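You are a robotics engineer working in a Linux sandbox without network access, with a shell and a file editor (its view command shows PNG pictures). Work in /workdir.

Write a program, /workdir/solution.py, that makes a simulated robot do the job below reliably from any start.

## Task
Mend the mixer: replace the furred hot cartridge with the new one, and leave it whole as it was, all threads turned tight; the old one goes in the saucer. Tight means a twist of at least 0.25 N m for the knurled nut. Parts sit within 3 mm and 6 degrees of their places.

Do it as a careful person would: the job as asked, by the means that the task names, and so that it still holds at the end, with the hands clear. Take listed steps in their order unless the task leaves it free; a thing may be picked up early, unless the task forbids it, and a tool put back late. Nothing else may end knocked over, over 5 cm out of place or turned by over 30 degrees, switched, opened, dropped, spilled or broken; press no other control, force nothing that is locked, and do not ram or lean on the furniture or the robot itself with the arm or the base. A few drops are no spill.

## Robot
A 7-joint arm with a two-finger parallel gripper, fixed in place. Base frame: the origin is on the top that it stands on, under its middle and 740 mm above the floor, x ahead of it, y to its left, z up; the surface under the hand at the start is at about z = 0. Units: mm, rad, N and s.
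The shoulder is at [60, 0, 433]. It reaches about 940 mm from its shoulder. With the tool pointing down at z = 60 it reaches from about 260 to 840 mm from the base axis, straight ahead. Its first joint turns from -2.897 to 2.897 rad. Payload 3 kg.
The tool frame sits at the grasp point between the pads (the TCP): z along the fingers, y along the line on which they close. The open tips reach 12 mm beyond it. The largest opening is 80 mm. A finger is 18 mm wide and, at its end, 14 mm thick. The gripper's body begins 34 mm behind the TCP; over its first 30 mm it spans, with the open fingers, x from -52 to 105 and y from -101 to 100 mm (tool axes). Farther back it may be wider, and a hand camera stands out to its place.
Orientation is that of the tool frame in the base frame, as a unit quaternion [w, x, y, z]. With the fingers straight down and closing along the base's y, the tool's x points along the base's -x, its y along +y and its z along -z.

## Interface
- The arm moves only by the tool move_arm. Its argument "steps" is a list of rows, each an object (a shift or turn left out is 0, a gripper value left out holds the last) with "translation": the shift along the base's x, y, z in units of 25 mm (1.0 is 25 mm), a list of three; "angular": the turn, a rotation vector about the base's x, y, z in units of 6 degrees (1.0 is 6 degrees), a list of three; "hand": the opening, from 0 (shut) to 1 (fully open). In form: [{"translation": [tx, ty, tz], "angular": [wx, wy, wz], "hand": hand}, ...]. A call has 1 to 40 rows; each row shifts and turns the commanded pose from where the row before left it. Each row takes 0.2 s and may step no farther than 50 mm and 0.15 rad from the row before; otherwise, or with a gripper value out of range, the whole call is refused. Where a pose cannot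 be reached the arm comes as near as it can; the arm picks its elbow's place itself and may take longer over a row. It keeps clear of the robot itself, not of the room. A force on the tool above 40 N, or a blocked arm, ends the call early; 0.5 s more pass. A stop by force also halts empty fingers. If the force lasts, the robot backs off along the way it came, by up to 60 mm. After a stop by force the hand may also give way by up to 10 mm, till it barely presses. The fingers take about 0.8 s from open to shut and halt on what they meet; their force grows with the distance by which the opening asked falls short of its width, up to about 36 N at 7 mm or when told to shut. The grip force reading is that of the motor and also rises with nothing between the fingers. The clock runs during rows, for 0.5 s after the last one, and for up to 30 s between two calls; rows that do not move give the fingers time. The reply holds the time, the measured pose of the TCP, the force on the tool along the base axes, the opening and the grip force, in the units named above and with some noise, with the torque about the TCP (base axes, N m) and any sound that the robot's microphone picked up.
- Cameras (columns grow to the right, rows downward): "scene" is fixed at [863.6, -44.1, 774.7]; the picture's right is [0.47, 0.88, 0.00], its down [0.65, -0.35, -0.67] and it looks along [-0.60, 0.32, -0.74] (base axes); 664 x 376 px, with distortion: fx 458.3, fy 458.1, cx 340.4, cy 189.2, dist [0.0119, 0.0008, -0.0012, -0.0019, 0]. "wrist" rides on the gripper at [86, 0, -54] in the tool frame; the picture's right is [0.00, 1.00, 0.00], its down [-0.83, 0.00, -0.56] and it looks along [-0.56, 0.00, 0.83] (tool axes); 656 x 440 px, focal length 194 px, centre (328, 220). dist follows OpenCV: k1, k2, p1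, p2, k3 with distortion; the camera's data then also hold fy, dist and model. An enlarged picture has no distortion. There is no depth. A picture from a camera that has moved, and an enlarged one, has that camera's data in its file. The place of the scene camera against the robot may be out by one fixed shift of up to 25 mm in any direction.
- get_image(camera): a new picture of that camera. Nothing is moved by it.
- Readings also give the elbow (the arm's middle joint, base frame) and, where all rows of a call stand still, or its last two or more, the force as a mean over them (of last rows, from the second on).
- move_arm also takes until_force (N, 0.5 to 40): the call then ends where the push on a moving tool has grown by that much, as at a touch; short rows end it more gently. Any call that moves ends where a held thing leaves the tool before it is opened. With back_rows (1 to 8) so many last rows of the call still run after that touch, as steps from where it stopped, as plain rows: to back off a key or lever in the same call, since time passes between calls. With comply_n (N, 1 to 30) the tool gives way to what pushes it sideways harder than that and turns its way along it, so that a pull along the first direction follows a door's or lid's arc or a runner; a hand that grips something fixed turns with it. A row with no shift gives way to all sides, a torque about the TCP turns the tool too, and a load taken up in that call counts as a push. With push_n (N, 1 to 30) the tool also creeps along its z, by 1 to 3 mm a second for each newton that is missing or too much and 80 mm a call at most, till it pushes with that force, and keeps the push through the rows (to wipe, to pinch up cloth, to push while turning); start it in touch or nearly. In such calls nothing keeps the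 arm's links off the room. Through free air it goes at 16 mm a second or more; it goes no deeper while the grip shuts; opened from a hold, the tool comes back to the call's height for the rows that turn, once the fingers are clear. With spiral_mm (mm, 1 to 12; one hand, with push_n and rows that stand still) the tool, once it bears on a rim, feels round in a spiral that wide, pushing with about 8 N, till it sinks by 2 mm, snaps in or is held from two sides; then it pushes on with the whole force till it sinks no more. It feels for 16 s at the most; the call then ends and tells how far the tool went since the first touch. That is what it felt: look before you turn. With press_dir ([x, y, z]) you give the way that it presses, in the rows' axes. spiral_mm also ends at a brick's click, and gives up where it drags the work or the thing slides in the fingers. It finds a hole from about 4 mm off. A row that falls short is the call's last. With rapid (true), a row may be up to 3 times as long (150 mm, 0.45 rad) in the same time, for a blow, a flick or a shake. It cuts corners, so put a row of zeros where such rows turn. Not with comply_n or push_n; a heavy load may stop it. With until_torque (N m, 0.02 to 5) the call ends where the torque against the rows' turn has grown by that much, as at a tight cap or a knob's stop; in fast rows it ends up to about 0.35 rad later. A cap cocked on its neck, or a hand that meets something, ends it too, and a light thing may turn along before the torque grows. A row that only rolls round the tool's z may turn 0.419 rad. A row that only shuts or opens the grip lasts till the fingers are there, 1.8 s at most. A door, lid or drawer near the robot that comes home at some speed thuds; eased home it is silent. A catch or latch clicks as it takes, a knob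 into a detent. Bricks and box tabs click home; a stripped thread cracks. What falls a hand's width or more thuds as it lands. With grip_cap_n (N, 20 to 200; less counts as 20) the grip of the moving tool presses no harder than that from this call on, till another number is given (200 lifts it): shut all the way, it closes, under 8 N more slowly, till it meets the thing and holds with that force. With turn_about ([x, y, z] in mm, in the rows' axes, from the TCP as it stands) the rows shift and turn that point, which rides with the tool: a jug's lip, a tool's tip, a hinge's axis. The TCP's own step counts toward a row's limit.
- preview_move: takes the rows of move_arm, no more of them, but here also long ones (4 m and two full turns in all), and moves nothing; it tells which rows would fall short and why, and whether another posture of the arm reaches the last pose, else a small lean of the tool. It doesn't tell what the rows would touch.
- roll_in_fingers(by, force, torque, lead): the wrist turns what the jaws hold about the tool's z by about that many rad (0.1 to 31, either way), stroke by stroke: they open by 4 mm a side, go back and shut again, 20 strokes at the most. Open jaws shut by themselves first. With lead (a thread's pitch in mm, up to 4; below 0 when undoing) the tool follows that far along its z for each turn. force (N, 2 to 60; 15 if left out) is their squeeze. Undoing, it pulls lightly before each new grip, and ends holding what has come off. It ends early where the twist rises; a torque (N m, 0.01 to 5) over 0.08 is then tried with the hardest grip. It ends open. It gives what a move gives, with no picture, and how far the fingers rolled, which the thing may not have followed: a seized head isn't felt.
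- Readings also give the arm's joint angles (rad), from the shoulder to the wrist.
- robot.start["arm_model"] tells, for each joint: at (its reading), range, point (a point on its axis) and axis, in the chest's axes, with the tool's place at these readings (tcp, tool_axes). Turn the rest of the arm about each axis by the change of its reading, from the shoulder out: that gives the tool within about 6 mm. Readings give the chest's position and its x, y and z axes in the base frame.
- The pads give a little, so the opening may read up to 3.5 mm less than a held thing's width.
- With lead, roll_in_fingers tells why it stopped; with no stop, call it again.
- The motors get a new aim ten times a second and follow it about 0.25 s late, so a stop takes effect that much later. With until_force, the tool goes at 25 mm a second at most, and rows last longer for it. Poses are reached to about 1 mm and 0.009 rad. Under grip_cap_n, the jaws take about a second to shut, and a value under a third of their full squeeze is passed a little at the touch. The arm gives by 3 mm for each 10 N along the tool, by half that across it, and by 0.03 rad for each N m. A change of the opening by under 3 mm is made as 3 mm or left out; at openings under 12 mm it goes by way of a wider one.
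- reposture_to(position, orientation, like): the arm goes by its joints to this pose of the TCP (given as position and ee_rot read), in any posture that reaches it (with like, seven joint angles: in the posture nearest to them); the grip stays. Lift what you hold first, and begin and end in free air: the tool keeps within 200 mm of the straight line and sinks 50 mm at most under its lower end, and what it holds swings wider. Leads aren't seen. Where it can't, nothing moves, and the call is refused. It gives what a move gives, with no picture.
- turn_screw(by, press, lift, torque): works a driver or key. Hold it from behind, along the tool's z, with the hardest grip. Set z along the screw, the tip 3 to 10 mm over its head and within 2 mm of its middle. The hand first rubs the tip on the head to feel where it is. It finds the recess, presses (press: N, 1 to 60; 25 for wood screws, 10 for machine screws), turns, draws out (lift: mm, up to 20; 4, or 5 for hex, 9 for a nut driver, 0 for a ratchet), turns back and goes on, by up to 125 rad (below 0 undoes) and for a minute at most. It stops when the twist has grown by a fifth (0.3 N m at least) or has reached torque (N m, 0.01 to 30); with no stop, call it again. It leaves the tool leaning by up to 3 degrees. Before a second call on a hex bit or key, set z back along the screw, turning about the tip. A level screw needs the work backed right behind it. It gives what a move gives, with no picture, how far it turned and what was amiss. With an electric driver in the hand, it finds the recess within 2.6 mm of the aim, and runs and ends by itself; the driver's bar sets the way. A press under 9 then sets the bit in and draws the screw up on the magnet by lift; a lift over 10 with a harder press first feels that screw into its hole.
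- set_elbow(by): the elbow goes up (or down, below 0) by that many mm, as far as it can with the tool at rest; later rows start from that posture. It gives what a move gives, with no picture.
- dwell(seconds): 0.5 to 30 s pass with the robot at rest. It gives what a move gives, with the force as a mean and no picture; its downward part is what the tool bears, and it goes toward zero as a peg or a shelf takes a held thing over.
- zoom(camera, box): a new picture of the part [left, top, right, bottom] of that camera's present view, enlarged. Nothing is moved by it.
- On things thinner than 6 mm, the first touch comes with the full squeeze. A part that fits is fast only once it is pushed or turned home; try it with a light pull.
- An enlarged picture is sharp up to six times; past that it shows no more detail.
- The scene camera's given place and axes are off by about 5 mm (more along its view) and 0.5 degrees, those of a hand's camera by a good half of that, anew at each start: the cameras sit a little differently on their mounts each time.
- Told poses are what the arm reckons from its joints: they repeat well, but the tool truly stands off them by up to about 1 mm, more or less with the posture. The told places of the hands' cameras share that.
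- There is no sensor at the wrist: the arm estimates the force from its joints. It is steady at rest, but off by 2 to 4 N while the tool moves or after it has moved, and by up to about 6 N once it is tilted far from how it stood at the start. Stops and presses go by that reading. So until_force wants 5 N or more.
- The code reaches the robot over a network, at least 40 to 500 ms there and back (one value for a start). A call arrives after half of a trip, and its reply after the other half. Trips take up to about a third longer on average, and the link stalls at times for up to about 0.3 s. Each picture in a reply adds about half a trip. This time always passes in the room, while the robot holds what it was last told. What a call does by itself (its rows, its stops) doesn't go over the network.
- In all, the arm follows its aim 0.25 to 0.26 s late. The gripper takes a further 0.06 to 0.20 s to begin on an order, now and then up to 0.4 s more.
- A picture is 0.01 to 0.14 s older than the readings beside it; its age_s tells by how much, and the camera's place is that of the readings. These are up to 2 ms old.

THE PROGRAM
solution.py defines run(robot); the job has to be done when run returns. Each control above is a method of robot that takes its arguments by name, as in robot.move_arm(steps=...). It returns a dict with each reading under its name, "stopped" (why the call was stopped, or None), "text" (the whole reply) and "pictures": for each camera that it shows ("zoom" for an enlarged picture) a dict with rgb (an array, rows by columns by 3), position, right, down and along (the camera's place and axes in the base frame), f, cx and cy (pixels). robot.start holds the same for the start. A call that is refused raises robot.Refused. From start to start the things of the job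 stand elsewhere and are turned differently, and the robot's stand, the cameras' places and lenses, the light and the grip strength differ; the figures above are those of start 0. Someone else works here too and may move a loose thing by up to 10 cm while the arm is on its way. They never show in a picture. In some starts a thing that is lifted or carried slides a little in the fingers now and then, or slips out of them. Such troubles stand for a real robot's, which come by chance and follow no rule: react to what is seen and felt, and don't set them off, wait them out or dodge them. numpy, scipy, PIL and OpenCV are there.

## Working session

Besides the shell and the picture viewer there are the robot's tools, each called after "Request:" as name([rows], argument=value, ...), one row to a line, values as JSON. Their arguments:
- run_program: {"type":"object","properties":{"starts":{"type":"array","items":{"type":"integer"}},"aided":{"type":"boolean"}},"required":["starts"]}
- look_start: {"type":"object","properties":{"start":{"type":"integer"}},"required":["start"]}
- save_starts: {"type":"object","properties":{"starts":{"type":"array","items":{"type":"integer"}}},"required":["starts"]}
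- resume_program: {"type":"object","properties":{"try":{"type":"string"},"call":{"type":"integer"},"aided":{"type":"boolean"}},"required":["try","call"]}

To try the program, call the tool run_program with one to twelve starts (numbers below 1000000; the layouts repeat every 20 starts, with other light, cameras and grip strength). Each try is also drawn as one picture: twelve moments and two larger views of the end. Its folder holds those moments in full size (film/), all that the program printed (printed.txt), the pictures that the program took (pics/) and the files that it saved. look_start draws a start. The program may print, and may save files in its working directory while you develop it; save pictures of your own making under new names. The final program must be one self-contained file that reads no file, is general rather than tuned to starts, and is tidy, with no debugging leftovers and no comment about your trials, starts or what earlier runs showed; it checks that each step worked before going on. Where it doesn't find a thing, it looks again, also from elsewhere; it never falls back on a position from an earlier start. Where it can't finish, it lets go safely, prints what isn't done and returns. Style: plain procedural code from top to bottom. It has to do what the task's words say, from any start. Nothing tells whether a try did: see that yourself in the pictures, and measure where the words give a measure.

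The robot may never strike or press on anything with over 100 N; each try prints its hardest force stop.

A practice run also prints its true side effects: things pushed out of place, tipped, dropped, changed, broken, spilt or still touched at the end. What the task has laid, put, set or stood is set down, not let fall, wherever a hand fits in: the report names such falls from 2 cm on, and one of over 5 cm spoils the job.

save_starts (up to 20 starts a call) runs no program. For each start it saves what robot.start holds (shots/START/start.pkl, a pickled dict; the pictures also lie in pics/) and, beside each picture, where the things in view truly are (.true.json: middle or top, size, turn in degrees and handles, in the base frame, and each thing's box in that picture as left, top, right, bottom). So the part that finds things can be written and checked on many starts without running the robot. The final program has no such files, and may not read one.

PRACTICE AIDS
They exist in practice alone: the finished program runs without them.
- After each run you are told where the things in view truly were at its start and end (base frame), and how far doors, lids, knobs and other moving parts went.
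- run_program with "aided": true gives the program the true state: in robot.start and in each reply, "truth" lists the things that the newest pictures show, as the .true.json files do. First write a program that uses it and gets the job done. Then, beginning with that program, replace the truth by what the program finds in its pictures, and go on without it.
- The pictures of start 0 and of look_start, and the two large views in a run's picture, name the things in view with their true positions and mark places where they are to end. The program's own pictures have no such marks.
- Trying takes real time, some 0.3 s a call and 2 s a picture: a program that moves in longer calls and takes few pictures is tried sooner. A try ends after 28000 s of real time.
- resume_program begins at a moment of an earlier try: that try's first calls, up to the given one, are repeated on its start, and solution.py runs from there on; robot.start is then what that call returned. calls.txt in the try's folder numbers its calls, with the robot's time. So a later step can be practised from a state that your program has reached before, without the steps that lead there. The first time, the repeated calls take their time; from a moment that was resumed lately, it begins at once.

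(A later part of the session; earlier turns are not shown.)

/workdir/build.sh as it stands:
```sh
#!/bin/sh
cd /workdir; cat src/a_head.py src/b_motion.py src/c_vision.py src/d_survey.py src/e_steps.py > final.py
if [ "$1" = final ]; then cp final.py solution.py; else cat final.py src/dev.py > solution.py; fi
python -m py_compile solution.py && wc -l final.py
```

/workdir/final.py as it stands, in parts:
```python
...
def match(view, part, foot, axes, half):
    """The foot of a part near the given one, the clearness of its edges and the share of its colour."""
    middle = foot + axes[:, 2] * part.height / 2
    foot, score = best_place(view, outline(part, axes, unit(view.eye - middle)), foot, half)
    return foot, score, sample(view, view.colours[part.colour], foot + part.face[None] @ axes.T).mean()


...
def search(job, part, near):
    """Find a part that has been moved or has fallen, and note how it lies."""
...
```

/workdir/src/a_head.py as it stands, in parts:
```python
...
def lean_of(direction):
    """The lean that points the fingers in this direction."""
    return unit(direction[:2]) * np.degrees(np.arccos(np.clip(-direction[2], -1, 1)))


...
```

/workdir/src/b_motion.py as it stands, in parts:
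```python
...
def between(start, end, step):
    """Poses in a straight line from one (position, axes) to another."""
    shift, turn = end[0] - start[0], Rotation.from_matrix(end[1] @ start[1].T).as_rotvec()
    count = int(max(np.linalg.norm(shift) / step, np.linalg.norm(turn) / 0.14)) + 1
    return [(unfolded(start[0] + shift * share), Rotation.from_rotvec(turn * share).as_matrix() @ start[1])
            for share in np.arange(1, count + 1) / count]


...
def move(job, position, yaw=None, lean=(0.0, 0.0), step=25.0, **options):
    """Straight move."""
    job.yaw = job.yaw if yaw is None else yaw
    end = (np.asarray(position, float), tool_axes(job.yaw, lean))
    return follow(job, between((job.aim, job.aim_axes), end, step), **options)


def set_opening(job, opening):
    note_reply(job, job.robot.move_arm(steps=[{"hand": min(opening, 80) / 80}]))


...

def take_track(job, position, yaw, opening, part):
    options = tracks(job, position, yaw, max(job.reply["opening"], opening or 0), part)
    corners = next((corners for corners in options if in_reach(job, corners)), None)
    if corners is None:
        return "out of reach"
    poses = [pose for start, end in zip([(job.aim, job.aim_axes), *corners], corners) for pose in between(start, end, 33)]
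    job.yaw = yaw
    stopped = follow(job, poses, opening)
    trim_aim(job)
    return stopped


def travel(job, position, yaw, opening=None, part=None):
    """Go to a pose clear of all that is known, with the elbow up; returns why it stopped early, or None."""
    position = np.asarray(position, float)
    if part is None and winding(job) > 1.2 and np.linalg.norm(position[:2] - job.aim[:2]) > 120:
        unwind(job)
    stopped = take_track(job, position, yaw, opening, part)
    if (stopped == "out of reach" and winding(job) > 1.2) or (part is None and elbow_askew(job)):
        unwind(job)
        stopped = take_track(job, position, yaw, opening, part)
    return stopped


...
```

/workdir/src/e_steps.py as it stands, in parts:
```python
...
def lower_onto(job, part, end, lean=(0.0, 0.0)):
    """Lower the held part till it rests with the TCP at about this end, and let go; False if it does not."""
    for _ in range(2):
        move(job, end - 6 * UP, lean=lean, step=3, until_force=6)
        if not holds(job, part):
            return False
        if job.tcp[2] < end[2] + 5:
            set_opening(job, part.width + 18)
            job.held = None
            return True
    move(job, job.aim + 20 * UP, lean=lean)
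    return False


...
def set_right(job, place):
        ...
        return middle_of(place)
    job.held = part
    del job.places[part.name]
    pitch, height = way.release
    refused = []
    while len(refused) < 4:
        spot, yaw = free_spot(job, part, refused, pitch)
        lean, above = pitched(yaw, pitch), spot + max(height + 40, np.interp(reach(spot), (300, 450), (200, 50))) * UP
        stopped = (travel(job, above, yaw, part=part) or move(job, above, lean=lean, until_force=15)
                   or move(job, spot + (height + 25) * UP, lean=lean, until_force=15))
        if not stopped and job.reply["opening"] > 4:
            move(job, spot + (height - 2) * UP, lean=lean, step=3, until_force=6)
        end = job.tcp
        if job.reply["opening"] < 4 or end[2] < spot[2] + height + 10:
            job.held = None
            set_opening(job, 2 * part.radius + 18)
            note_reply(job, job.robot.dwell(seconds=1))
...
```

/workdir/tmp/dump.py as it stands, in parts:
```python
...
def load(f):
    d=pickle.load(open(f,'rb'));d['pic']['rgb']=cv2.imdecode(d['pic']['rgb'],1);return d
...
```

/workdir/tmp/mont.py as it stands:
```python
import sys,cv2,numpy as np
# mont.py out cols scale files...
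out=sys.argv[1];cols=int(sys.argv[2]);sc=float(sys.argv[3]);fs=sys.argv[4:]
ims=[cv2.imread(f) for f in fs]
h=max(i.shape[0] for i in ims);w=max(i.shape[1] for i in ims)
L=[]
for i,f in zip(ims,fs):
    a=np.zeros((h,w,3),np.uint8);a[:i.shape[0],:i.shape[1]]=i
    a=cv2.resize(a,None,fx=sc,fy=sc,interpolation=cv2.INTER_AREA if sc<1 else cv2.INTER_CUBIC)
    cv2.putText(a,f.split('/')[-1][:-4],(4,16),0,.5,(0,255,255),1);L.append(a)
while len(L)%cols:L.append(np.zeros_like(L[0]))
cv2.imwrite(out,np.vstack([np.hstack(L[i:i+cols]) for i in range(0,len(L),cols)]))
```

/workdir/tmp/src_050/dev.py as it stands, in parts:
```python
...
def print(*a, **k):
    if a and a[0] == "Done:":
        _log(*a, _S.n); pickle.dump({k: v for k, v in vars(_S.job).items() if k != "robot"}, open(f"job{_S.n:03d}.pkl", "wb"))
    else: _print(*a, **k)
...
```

View /workdir/runs/051_start309/film.png

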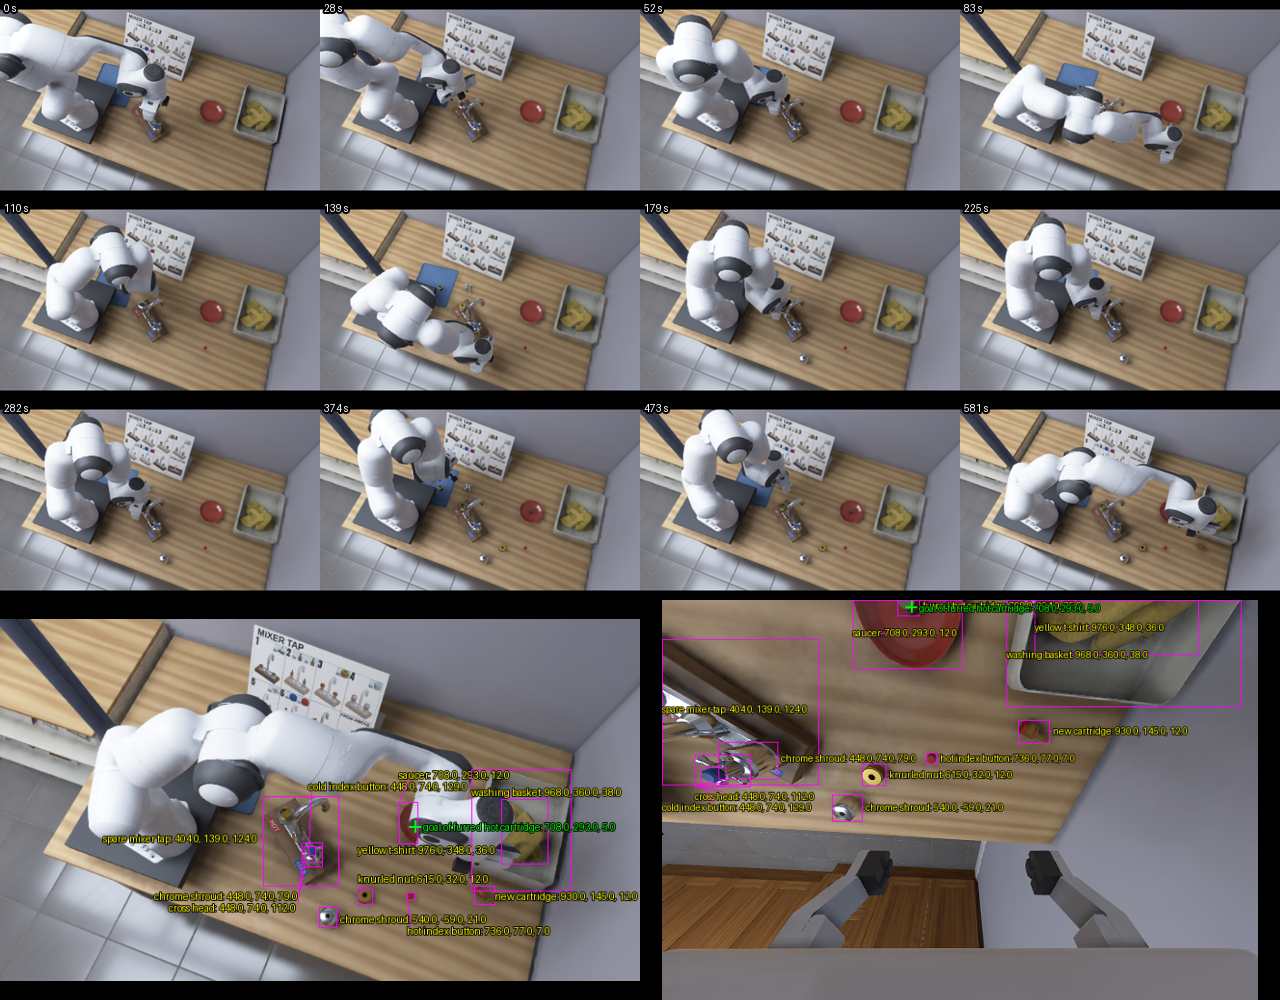

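```bash
cd /workdir; cp -r src tmp/src_051; cp solution.py tmp/final_051.py; for r in runs/051_*; do echo $r dwell: $(grep -c dwell $r/calls.txt) $(grep dwell $r/calls.txt | cut -d' ' -f1,2 | tr '\n' ';'); done; sed -n '200,250p' runs/051_start309/calls.txt | tr '\n' ';'; ls runs/051_start309/pics | grep png | tail -32 | tr '\n' ' '; cat runs/051_start309/pics/$(ls runs/051_start309/pics | grep json | tail -1) | head -c 600
```

```text
runs/051_start300 dwell: 0
runs/051_start301 dwell: 3 71 114.3;117 311.6;151 423.9;
runs/051_start302 dwell: 0
runs/051_start303 dwell: 0
runs/051_start304 dwell: 1 213 388.9;
runs/051_start305 dwell: 0
runs/051_start306 dwell: 0
runs/051_start307 dwell: 1 219 400.2;
runs/051_start308 dwell: 0
runs/051_start309 dwell: 2 213 407.8;256 521.8;
runs/051_start310 dwell: 0
runs/051_start311 dwell: 0
200 374.4 s zoom;201 375.3 s preview_move;202 379.1 s move_arm;203 379.4 s zoom;204 380.2 s preview_move;205 384.0 s move_arm;206 384.2 s zoom;207 393.5 s preview_move;208 398.0 s move_arm;209 400.3 s move_arm;210 401.6 s move_arm;211 403.1 s preview_move;212 405.1 s move_arm;213 407.8 s dwell;214 408.2 s preview_move;215 412.2 s move_arm;216 412.4 s zoom;217 415.6 s preview_move;218 422.9 s move_arm;219 423.1 s zoom;220 423.9 s preview_move;221 427.7 s move_arm;222 428.0 s zoom;223 428.9 s preview_move;224 432.6 s move_arm;225 432.8 s zoom;226 433.6 s preview_move;227 437.4 s move_arm;228 437.6 s zoom;229 447.4 s preview_move;230 452.6 s move_arm;231 452.8 s zoom;232 456.1 s preview_move;233 463.5 s move_arm;234 463.7 s zoom;235 464.6 s preview_move;236 468.3 s move_arm;237 468.5 s zoom;238 469.4 s preview_move;239 473.1 s move_arm;240 473.4 s zoom;241 474.3 s preview_move;242 478.1 s move_arm;243 478.3 s zoom;244 495.4 s preview_move;245 498.8 s move_arm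;246 499.0 s preview_move;247 499.9 s move_arm;248 504.3 s move_arm;249 506.1 s move_arm;250 510.5 s move_arm;113_zoom.png 195_zoom.png 202_zoom.png 212_zoom.png 213_wrist.png 218_zoom.png 219_wrist.png 224_zoom.png 228_zoom.png 231_zoom.png 234_zoom.png 238_zoom.png 241_zoom.png 244_zoom.png 255_zoom.png 259_zoom.png 262_zoom.png 265_zoom.png 268_zoom.png 272_zoom.png 275_zoom.png 278_zoom.png 282_zoom.png 285_zoom.png 306_zoom.png 309_zoom.png 312_zoom.png 315_zoom.png 318_zoom.png 322_zoom.png 325_zoom.png 328_zoom.png {"position": [780.5, 216.3, 156.8], "right": [0.9964, 0.085, -0.0003], "down": [0.0705, -0.8244, 0.5617], "along": [0.0475, -0.5597, -0.8274], "f": 609.3, "cx": -191.0, "cy": 266.9, "age_s": 0.022}
```

```bash
cd /workdir; ./build.sh
```

```text
1457 final.py
```

Request:
run_program(starts=[309,301], aided=true)

```text
start 309: the program ran to its end; ended at 716 s after 373 calls; force stops 0; side effects: none; picture: runs/052_start309/film.png
truly, at the start (base frame, mm): spare mixer tap middle [404.0, 139.0, 124.0], turned -38.0 degrees; chrome shroud middle [330.0, 166.0, 79.0], turned -38.0 degrees; cross head middle [330.0, 166.0, 112.0], turned -38.0 degrees; chrome shroud middle [448.0, 74.0, 79.0], turned -38.0 degrees; cross head middle [448.0, 74.0, 112.0], turned -38.0 degrees; hot index button middle [330.0, 166.0, 129.0], turned -38.0 degrees; cold index button middle [448.0, 74.0, 129.0], turned -38.0 degrees; mixer scrap top [708.0, 293.0, 5.0], turned -17.0 degrees
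truly, at the end (base frame, mm): spare mixer tap middle [403.0, 139.0, 124.0], turned -38.0 degrees; chrome shroud middle [329.0, 167.0, 79.0], turned -37.0 degrees; cross head middle [329.0, 167.0, 112.0], turned -41.0 degrees; chrome shroud middle [448.0, 75.0, 79.0], turned -38.0 degrees; cross head middle [448.0, 75.0, 112.0], turned -38.0 degrees; hot index button middle [329.0, 166.0, 129.0], turned -25.0 degrees; cold index button middle [448.0, 75.0, 129.0], turned -38.0 degrees; furred hot cartridge middle [703.0, 291.0, 35.0], turned 25.0 degrees; mixer scrap top [708.0, 293.0, 5.0], turned -17.0 degrees; blue parts tray middle [92.0, 267.0, 5.0], turned 5.0 degrees; mixer tap leaflet middle [278.0, 543.0, 133.0], turned -5.0 degrees
SEARCH new cartridge [143.2 251.5   4. ] yaw -0 up 1.0 true [144.0, 251.0, 34.0] yaw 5.0 tilt 0

start 301: the program ran to its end; ended at 943 s after 480 calls; force stops 0; side effects: none; picture: runs/052_start301/film.png
truly, at the start (base frame, mm): spare mixer tap middle [236.0, 476.0, 124.0], turned 76.0 degrees; chrome shroud middle [240.0, 398.0, 79.0], turned 76.0 degrees; cross head middle [240.0, 398.0, 112.0], turned 76.0 degrees; chrome shroud middle [278.0, 543.0, 79.0], turned 76.0 degrees; cross head middle [278.0, 543.0, 112.0], turned 76.0 degrees; hot index button middle [240.0, 398.0, 129.0], turned 76.0 degrees; cold index button middle [278.0, 543.0, 129.0], turned 76.0 degrees; mixer scrap top [394.0, 737.0, 5.0], turned 79.0 degrees
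truly, at the end (base frame, mm): spare mixer tap middle [234.0, 476.0, 124.0], turned 75.0 degrees; chrome shroud middle [236.0, 398.0, 79.0], turned 85.0 degrees; cross head middle [236.0, 397.0, 112.0], turned 74.0 degrees; chrome shroud middle [277.0, 542.0, 79.0], turned 75.0 degrees; cross head middle [277.0, 542.0, 112.0], turned 75.0 degrees; hot index button middle [237.0, 397.0, 129.0], turned 75.0 degrees; cold index button middle [277.0, 542.0, 129.0], turned 75.0 degrees; furred hot cartridge middle [384.0, 718.0, 35.0], turned 65.0 degrees; mixer scrap top [394.0, 737.0, 5.0], turned 79.0 degrees; blue parts tray middle [-81.0, 334.0, 5.0], turned 48.0 degrees
SLIP knurled nut [404. 356. 107.] call 219
SEARCH knurled nut [359.2 403.2  24. ] yaw 0 up -1.0 true [360.0, 403.0, 12.0] yaw 71.0 tilt 180
SEARCH knurled nut [359.5 403.2  24. ] yaw 0 up -1.0 true [360.0, 403.0, 12.0] yaw 71.0 tilt 180
RIGHTED knurled nut
SEARCH knurled nut [457.7 346.4  20.5] yaw 11 up 0.0 true [446.0, 344.0, 21.0] yaw -78.0 tilt 90
RIGHTED knurled nut
SEARCH knurled nut [453.7 380.3   0. ] yaw -0 up 1.0 true [454.0, 380.0, 12.0] yaw -74.0 tilt 0
```

```bash
cd /workdir; sed -n '244,284p' runs/051_start309/calls.txt | tr '\n' ';'; echo; cd runs/051_start309/pics; for n in 244 255 259 272 282 285 306 309 318; do python -c "
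import json;d=json.load(open('${n}_zoom.json'));print($n,d['position'],d['along'])"; done; cd /workdir; python tmp/mont.py tmp/m.png 4 0.5 runs/051_start309/pics/{244,255,259,272,282,285,306,309}_zoom.png
cat > solution.py <<'E'
def run(robot):
    s = robot.start
    print(s["text"][:420].replace("\n", " | "))
    r = robot.get_image(camera="scene")
    r = robot.get_image(camera="wrist")
    print([(t["name"], t["centre"], t["tilt"]) for t in r.get("truth", []) if t["name"] == "new cartridge"])
E
```

```text
244 495.4 s preview_move;245 498.8 s move_arm;246 499.0 s preview_move;247 499.9 s move_arm;248 504.3 s move_arm;249 506.1 s move_arm;250 510.5 s move_arm;251 511.4 s move_arm;252 512.4 s set_elbow;253 514.2 s preview_move;254 518.8 s move_arm;255 520.1 s move_arm;256 521.8 s dwell;257 524.4 s move_arm;258 525.7 s move_arm;259 526.6 s move_arm;260 526.9 s preview_move;261 529.2 s move_arm;262 529.5 s zoom;263 530.0 s preview_move;264 532.2 s move_arm;265 532.4 s zoom;266 533.0 s preview_move;267 535.9 s move_arm;268 536.2 s zoom;269 536.8 s preview_move;270 539.5 s move_arm;271 539.8 s zoom;272 541.7 s preview_move;273 548.7 s move_arm;274 548.9 s zoom;275 549.7 s preview_move;276 553.5 s move_arm;277 553.7 s zoom;278 554.6 s preview_move;279 558.3 s move_arm;280 558.5 s zoom;281 559.4 s preview_move;282 563.2 s move_arm;283 563.4 s zoom;284 580.6 s move_arm;
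244 [69.5, 341.7, 177.9] [0.5199, -0.2169, -0.8263]
255 [175.3, 207.5, 353.9] [0.2798, 0.4898, -0.8257]
259 [325.3, 373.3, 156.2] [-0.3595, -0.4335, -0.8263]
272 [217.7, 227.8, 354.5] [0.3218, 0.4606, -0.8273]
282 [209.2, 229.6, 156.6] [0.357, 0.4315, -0.8284]
285 [196.9, 363.0, 156.4] [0.4289, -0.3577, -0.8295]
306 [507.7, 165.5, 354.1] [0.5289, 0.1944, -0.8261]
309 [435.0, 254.4, 353.8] [0.4679, 0.3192, -0.8241]
318 [874.8, 130.8, 156.6] [-0.5577, -0.0488, -0.8286]
```

View /workdir/tmp/m.png

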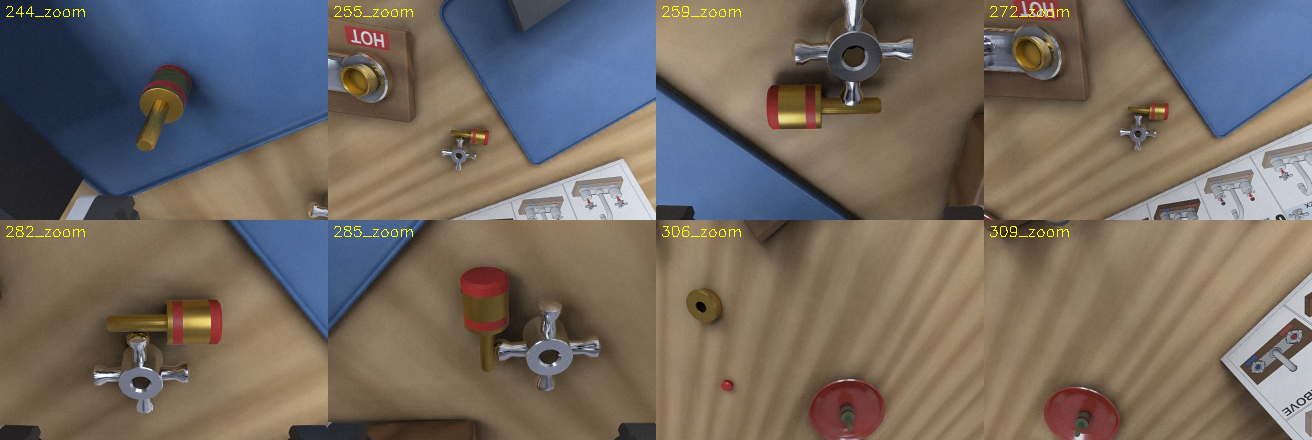

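```bash
cd /workdir; ./build.sh final; cat > tmp/slips.py <<'E'
import glob,re,numpy as np
for run in sorted(glob.glob('runs/0[2-9]*_start*')):
    try:L=open(run+'/log.txt').read().split('\n')
    except:continue
    for i,l in enumerate(L):
        m=re.match(r'\d+ SLIP (.*?) \[(.*)\]',l)
        if not m:continue
        p=np.array(m[2].split(),float)
        prev=[re.match(r'\s+#\d+ \d+ (\w+) \w+ p\[(.*?)\]',x) for x in L[max(i-12,0):i]];prev=[x for x in prev if x]
        mv=np.linalg.norm(np.subtract(eval(prev[-1][2]),eval(prev[-2][2]))[:2]) if len(prev)>1 else -1
        t=next((x for x in (re.search(r'SEARCH '+m[1]+r'.*true (\[.*?\]) yaw \S+ tilt (\d+)',y) for y in L[i:i+400]) if x),None)
        print(run[5:],m[1][-9:],'z',p[2],prev[-1][1] if prev else '','moved',round(mv),*(('away',round(np.linalg.norm(np.array(eval(t[1]))[:2]-p[:2])),'tilt',t[2]) if t else ()))
E
python tmp/slips.py
```

```text
1457 final.py
022_start23 ross head z 69.0 go_over_valve moved 28 away 29 tilt 0
022_start28 cartridge z 111.0 go_over_valve moved 23 away 23 tilt 0
028_start31 shroud z 90.0 go_over_valve moved 73 away 51 tilt 0
028_start31 shroud z 89.0 go_over_valve moved 39 away 46 tilt 0
028_start31 ross head z 69.0 go_over_valve moved 39 away 92 tilt 180
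028_start33 shroud z 105.0 go_over_valve moved 70 away 40 tilt 0
028_start33 shroud z 172.0 go_over_valve moved 73 away 329 tilt 88
028_start37 ross head z 68.0 go_over_valve moved 87 away 31 tilt 0
028_start39 ross head z 69.0 go_over_valve moved 41 away 40 tilt 0
029_start44 cartridge z 150.0 take_off moved 1
032_start44 cartridge z 150.0  moved -1
033_start44 cartridge z 150.0  moved -1 away 9 tilt 23
034_start31 ross head z 69.0  moved -1 away 92 tilt 180
036_start216 ex button z 74.0 park moved 149 away 55 tilt 0
036_start216 ross head z 152.0 park moved 70 away 63 tilt 0
036_start217 ross head z 151.0 take_off moved 1
041_start242 cartridge z 223.0 lay_in_saucer moved 11 away 92 tilt 90
041_start243 cartridge z 150.0 take_off moved 0
041_start243 ross head z 49.0 go_over_valve moved 112 away 27 tilt 0
041_start243 ross head z 49.0 go_over_valve moved 30 away 20 tilt 0
041_start243 ross head z 49.0 go_over_valve moved 24 away 21 tilt 0
041_start246 urled nut z 106.0 park moved 220 away 68 tilt 180
041_start250 shroud z 59.0 park moved 160 away 7 tilt 0
048_start255 cartridge z 137.0 lay_in_saucer moved 119 away 36 tilt 90
048_start257 ex button z 154.0 go_over_valve moved 226 away 30 tilt 0
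048_start262 urled nut z 114.0 park moved 257 away 48 tilt 0
050_start256 shroud z 114.0 take_track moved 81 away 70 tilt 90
050_start286 urled nut z 118.0 take_track moved 87 away 109 tilt 180
052_start301 urled nut z 107.0 take_track moved 60 away 64 tilt 180
```

```bash
cd /workdir; python - <<'E'
def sub(f,a,b,n=1):
    s=open(f).read();assert s.count(a)==n,(f,a,s.count(a));open(f,'w').write(s.replace(a,b))
H,M,V,S,E=['src/'+x for x in('a_head.py','b_motion.py','c_vision.py','d_survey.py','e_steps.py')]
sub(M,"def take_track(job, position, yaw, opening, part):","def take_track(job, position, yaw, opening, part, step):")
sub(M,"for pose in between(start, end, 33)]","for pose in between(start, end, step)]")
sub(M,"def travel(job, position, yaw, opening=None, part=None):","def travel(job, position, yaw, opening=None, part=None, step=33):")
sub(M,"stopped = take_track(job, position, yaw, opening, part)","stopped = take_track(job, position, yaw, opening, part, step)",2)
sub(E,"stopped = (travel(job, above, yaw, part=part) or move(job, above, lean=lean, until_force=15)","stopped = (travel(job, above, yaw, part=part, step=14) or move(job, above, lean=lean, until_force=15)")
sub(E,'''            job.held = None
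            set_opening(job, 2 * part.radius + 18)
''','''            job.held, lean = None, lean_of(job.axes[:, 2])
            set_opening(job, 2 * part.radius + 18)
''')
E
./build.sh final; cp solution.py tmp/final_next.py; grep -n roll_in runs/051_start{302,307,310}/calls.txt
cat > solution.py <<'E'
import numpy as np
from scipy.spatial.transform import Rotation as R
def yaw(r):
    a = R.from_quat(np.roll(r["ee_rot"], -1)).as_matrix(); return np.degrees(np.arctan2(-a[0, 1], a[1, 1]))
def nut(robot):
    t = robot.get_image(camera="wrist").get("truth", [])
    return [(x["yaw"], x["centre"][2]) for x in t if x["name"] == "knurled nut"], [x["yaw"] for x in t if x["name"] == "spare mixer tap"]
def run(robot):
    print(robot.start["opening"], robot.start["position"], nut(robot))
    robot.move_arm(steps=[{"hand": 0}])
    r = robot.move_arm(steps=[{}] * 4); y0 = yaw(r); out = [(0, 0, r["ft_torque"][2])]
    for i in range(1, 15):
        r = robot.move_arm(steps=[{"angular": [0, 0, 0.5 / 6]}, {}, {}, {}])
        out.append((i * .5, round(float((yaw(r) - y0 + 180) % 360 - 180), 1), r["ft_torque"][2]))
    print(out, nut(robot))
E
```

```text
1457 final.py
runs/051_start302/calls.txt:284:284 497.8 s roll_in_fingers
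runs/051_start307/calls.txt:338:338 634.8 s roll_in_fingers
runs/051_start310/calls.txt:283:283 529.7 s roll_in_fingers
```

```bash
cd /workdir; cat build.sh; cat solution.py | head -80; ls runs | tail -20
```

```text
#!/bin/sh
cd /workdir; cat src/a_head.py src/b_motion.py src/c_vision.py src/d_survey.py src/e_steps.py > final.py
if [ "$1" = final ]; then cp final.py solution.py; else cat final.py src/dev.py > solution.py; fi
python -m py_compile solution.py && wc -l final.py
import numpy as np
from scipy.spatial.transform import Rotation as R
def yaw(r):
    a = R.from_quat(np.roll(r["ee_rot"], -1)).as_matrix(); return np.degrees(np.arctan2(-a[0, 1], a[1, 1]))
def nut(robot):
    t = robot.get_image(camera="wrist").get("truth", [])
    return [(x["yaw"], x["centre"][2]) for x in t if x["name"] == "knurled nut"], [x["yaw"] for x in t if x["name"] == "spare mixer tap"]
def run(robot):
    print(robot.start["opening"], robot.start["position"], nut(robot))
    robot.move_arm(steps=[{"hand": 0}])
    r = robot.move_arm(steps=[{}] * 4); y0 = yaw(r); out = [(0, 0, r["ft_torque"][2])]
    for i in range(1, 15):
        r = robot.move_arm(steps=[{"angular": [0, 0, 0.5 / 6]}, {}, {}, {}])
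        out.append((i * .5, round(float((yaw(r) - y0 + 180) % 360 - 180), 1), r["ft_torque"][2]))
    print(out, nut(robot))
050_start285
050_start286
050_start287
050_start288
050_start290
050_start291
051_start300
051_start301
051_start302
051_start303
051_start304
051_start305
051_start306
051_start307
051_start308
051_start309
051_start310
051_start311
052_start301
052_start309
```

Request:
resume_program(try="runs/051_start302", call=284, aided=true)

```text
start 302: the program ran to its end; ended at 520 s after 18 calls; force stops 0; side effects: mixer hot nut is still touched; picture: runs/053_start302/film.png
truly, at the start (base frame, mm): spare mixer tap middle [507.0, 197.0, 124.0], turned -29.0 degrees; new cartridge middle [229.0, 246.0, 34.0], turned 3.0 degrees; chrome shroud middle [430.0, 213.0, 79.0], turned -29.0 degrees; cross head middle [430.0, 213.0, 112.0], turned -29.0 degrees; chrome shroud middle [561.0, 139.0, 79.0], turned -29.0 degrees; cross head middle [561.0, 139.0, 112.0], turned -29.0 degrees; hot index button middle [430.0, 213.0, 129.0], turned -29.0 degrees; cold index button middle [561.0, 139.0, 129.0], turned -29.0 degrees; mixer scrap top [767.0, 264.0, 5.0], turned -1.0 degrees; mixer tap leaflet middle [489.0, 550.0, 133.0], turned -2.0 degrees; blue parts tray middle [178.0, 263.0, 5.0], turned 3.0 degrees
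truly, at the end (base frame, mm): spare mixer tap middle [507.0, 196.0, 124.0], turned -29.0 degrees; new cartridge middle [429.0, 211.0, 92.0], turned -97.0 degrees; chrome shroud middle [130.0, 484.0, 21.0], turned 76.0 degrees; cross head middle [460.0, -72.0, 12.0], turned -10.0 degrees; chrome shroud middle [561.0, 139.0, 79.0], turned -29.0 degrees; cross head middle [561.0, 139.0, 112.0], turned -29.0 degrees; knurled nut middle [429.0, 211.0, 81.0], turned 3.0 degrees; hot index button middle [416.0, 47.0, 7.0], turned 28.0 degrees; cold index button middle [561.0, 139.0, 129.0], turned -29.0 degrees; furred hot cartridge middle [762.0, 262.0, 35.0], turned 20.0 degrees; mixer scrap top [767.0, 264.0, 5.0], turned -1.0 degrees; blue parts tray middle [178.0, 263.0, 5.0], turned 3.0 degrees; mixer tap leaflet middle [489.0, 550.0, 133.0], turned -2.0 degrees; saucer middle [767.0, 264.0, 12.0], turned -1.0 degrees
60.5 [429.7, 211.1, 89.7] ([(-4.0, 81.0)], [-29.0])
[(0, 0, -0.13), (0.5, 0.3, 0.04), (1.0, 1.2, -0.24), (1.5, 1.4, -0.37), (2.0, 1.8, -0.05), (2.5, 2.5, -0.15), (3.0, 2.9, -0.29), (3.5, 3.6, -0.23), (4.0, 3.9, -0.11), (4.5, 4.4, 0.16), (5.0, 5.0, -0.23), (5.5, 5.4, -0.14), (6.0, 5.9, -0.1), (6.5, 6.5, -0.05), (7.0, 7.1, -0.12)] ([(3.0, 81.0)], [-29.0])
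```

```bash
cd /workdir; sed -n 270,296p runs/051_start302/calls.txt | cut -c1-260; cat runs/051_start302/printed.txt; grep -n "roll_in_fingers" -n src/*.py
```

```text
270 462.5 s move_arm
271 464.0 s move_arm
272 466.9 s move_arm
273 468.3 s move_arm
274 471.2 s move_arm
275 472.7 s move_arm
276 475.6 s move_arm
277 477.0 s move_arm
278 479.6 s move_arm
279 481.2 s move_arm
280 482.4 s move_arm
281 483.4 s move_arm
282 484.3 s move_arm
283 485.8 s move_arm
284 497.8 s roll_in_fingers
285 498.5 s move_arm
286 499.9 s move_arm
287 500.1 s preview_move
288 502.9 s move_arm
289 503.0 s zoom
290 504.3 s move_arm
291 504.3 s zoom
292 505.0 s preview_move
293 509.9 s move_arm
294 510.0 s zoom
295 510.2 s preview_move
296 511.4 s move_arm
Done: find the mixer
Done: locate the hot valve
Done: find the saucer and the new cartridge
Done: take off the index button
Done: take off the cross head
Done: take off the shroud
Done: unscrew the knurled nut
Done: put the old cartridge in the saucer
Done: fit the new cartridge
Done: screw the knurled nut tight
Done: fit the shroud
Done: fit the cross head
Done: fit the index button
Done: press the index button home
src/aided_main.py:159:            r = note_reply(job, job.robot.roll_in_fingers(by=0.9, force=40, torque=0.35, lead=NUT_PITCH))
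src/e_steps.py:87:            reply = note_reply(job, job.robot.roll_in_fingers(by=0.9, force=40, torque=twist, lead=NUT_PITCH))
```

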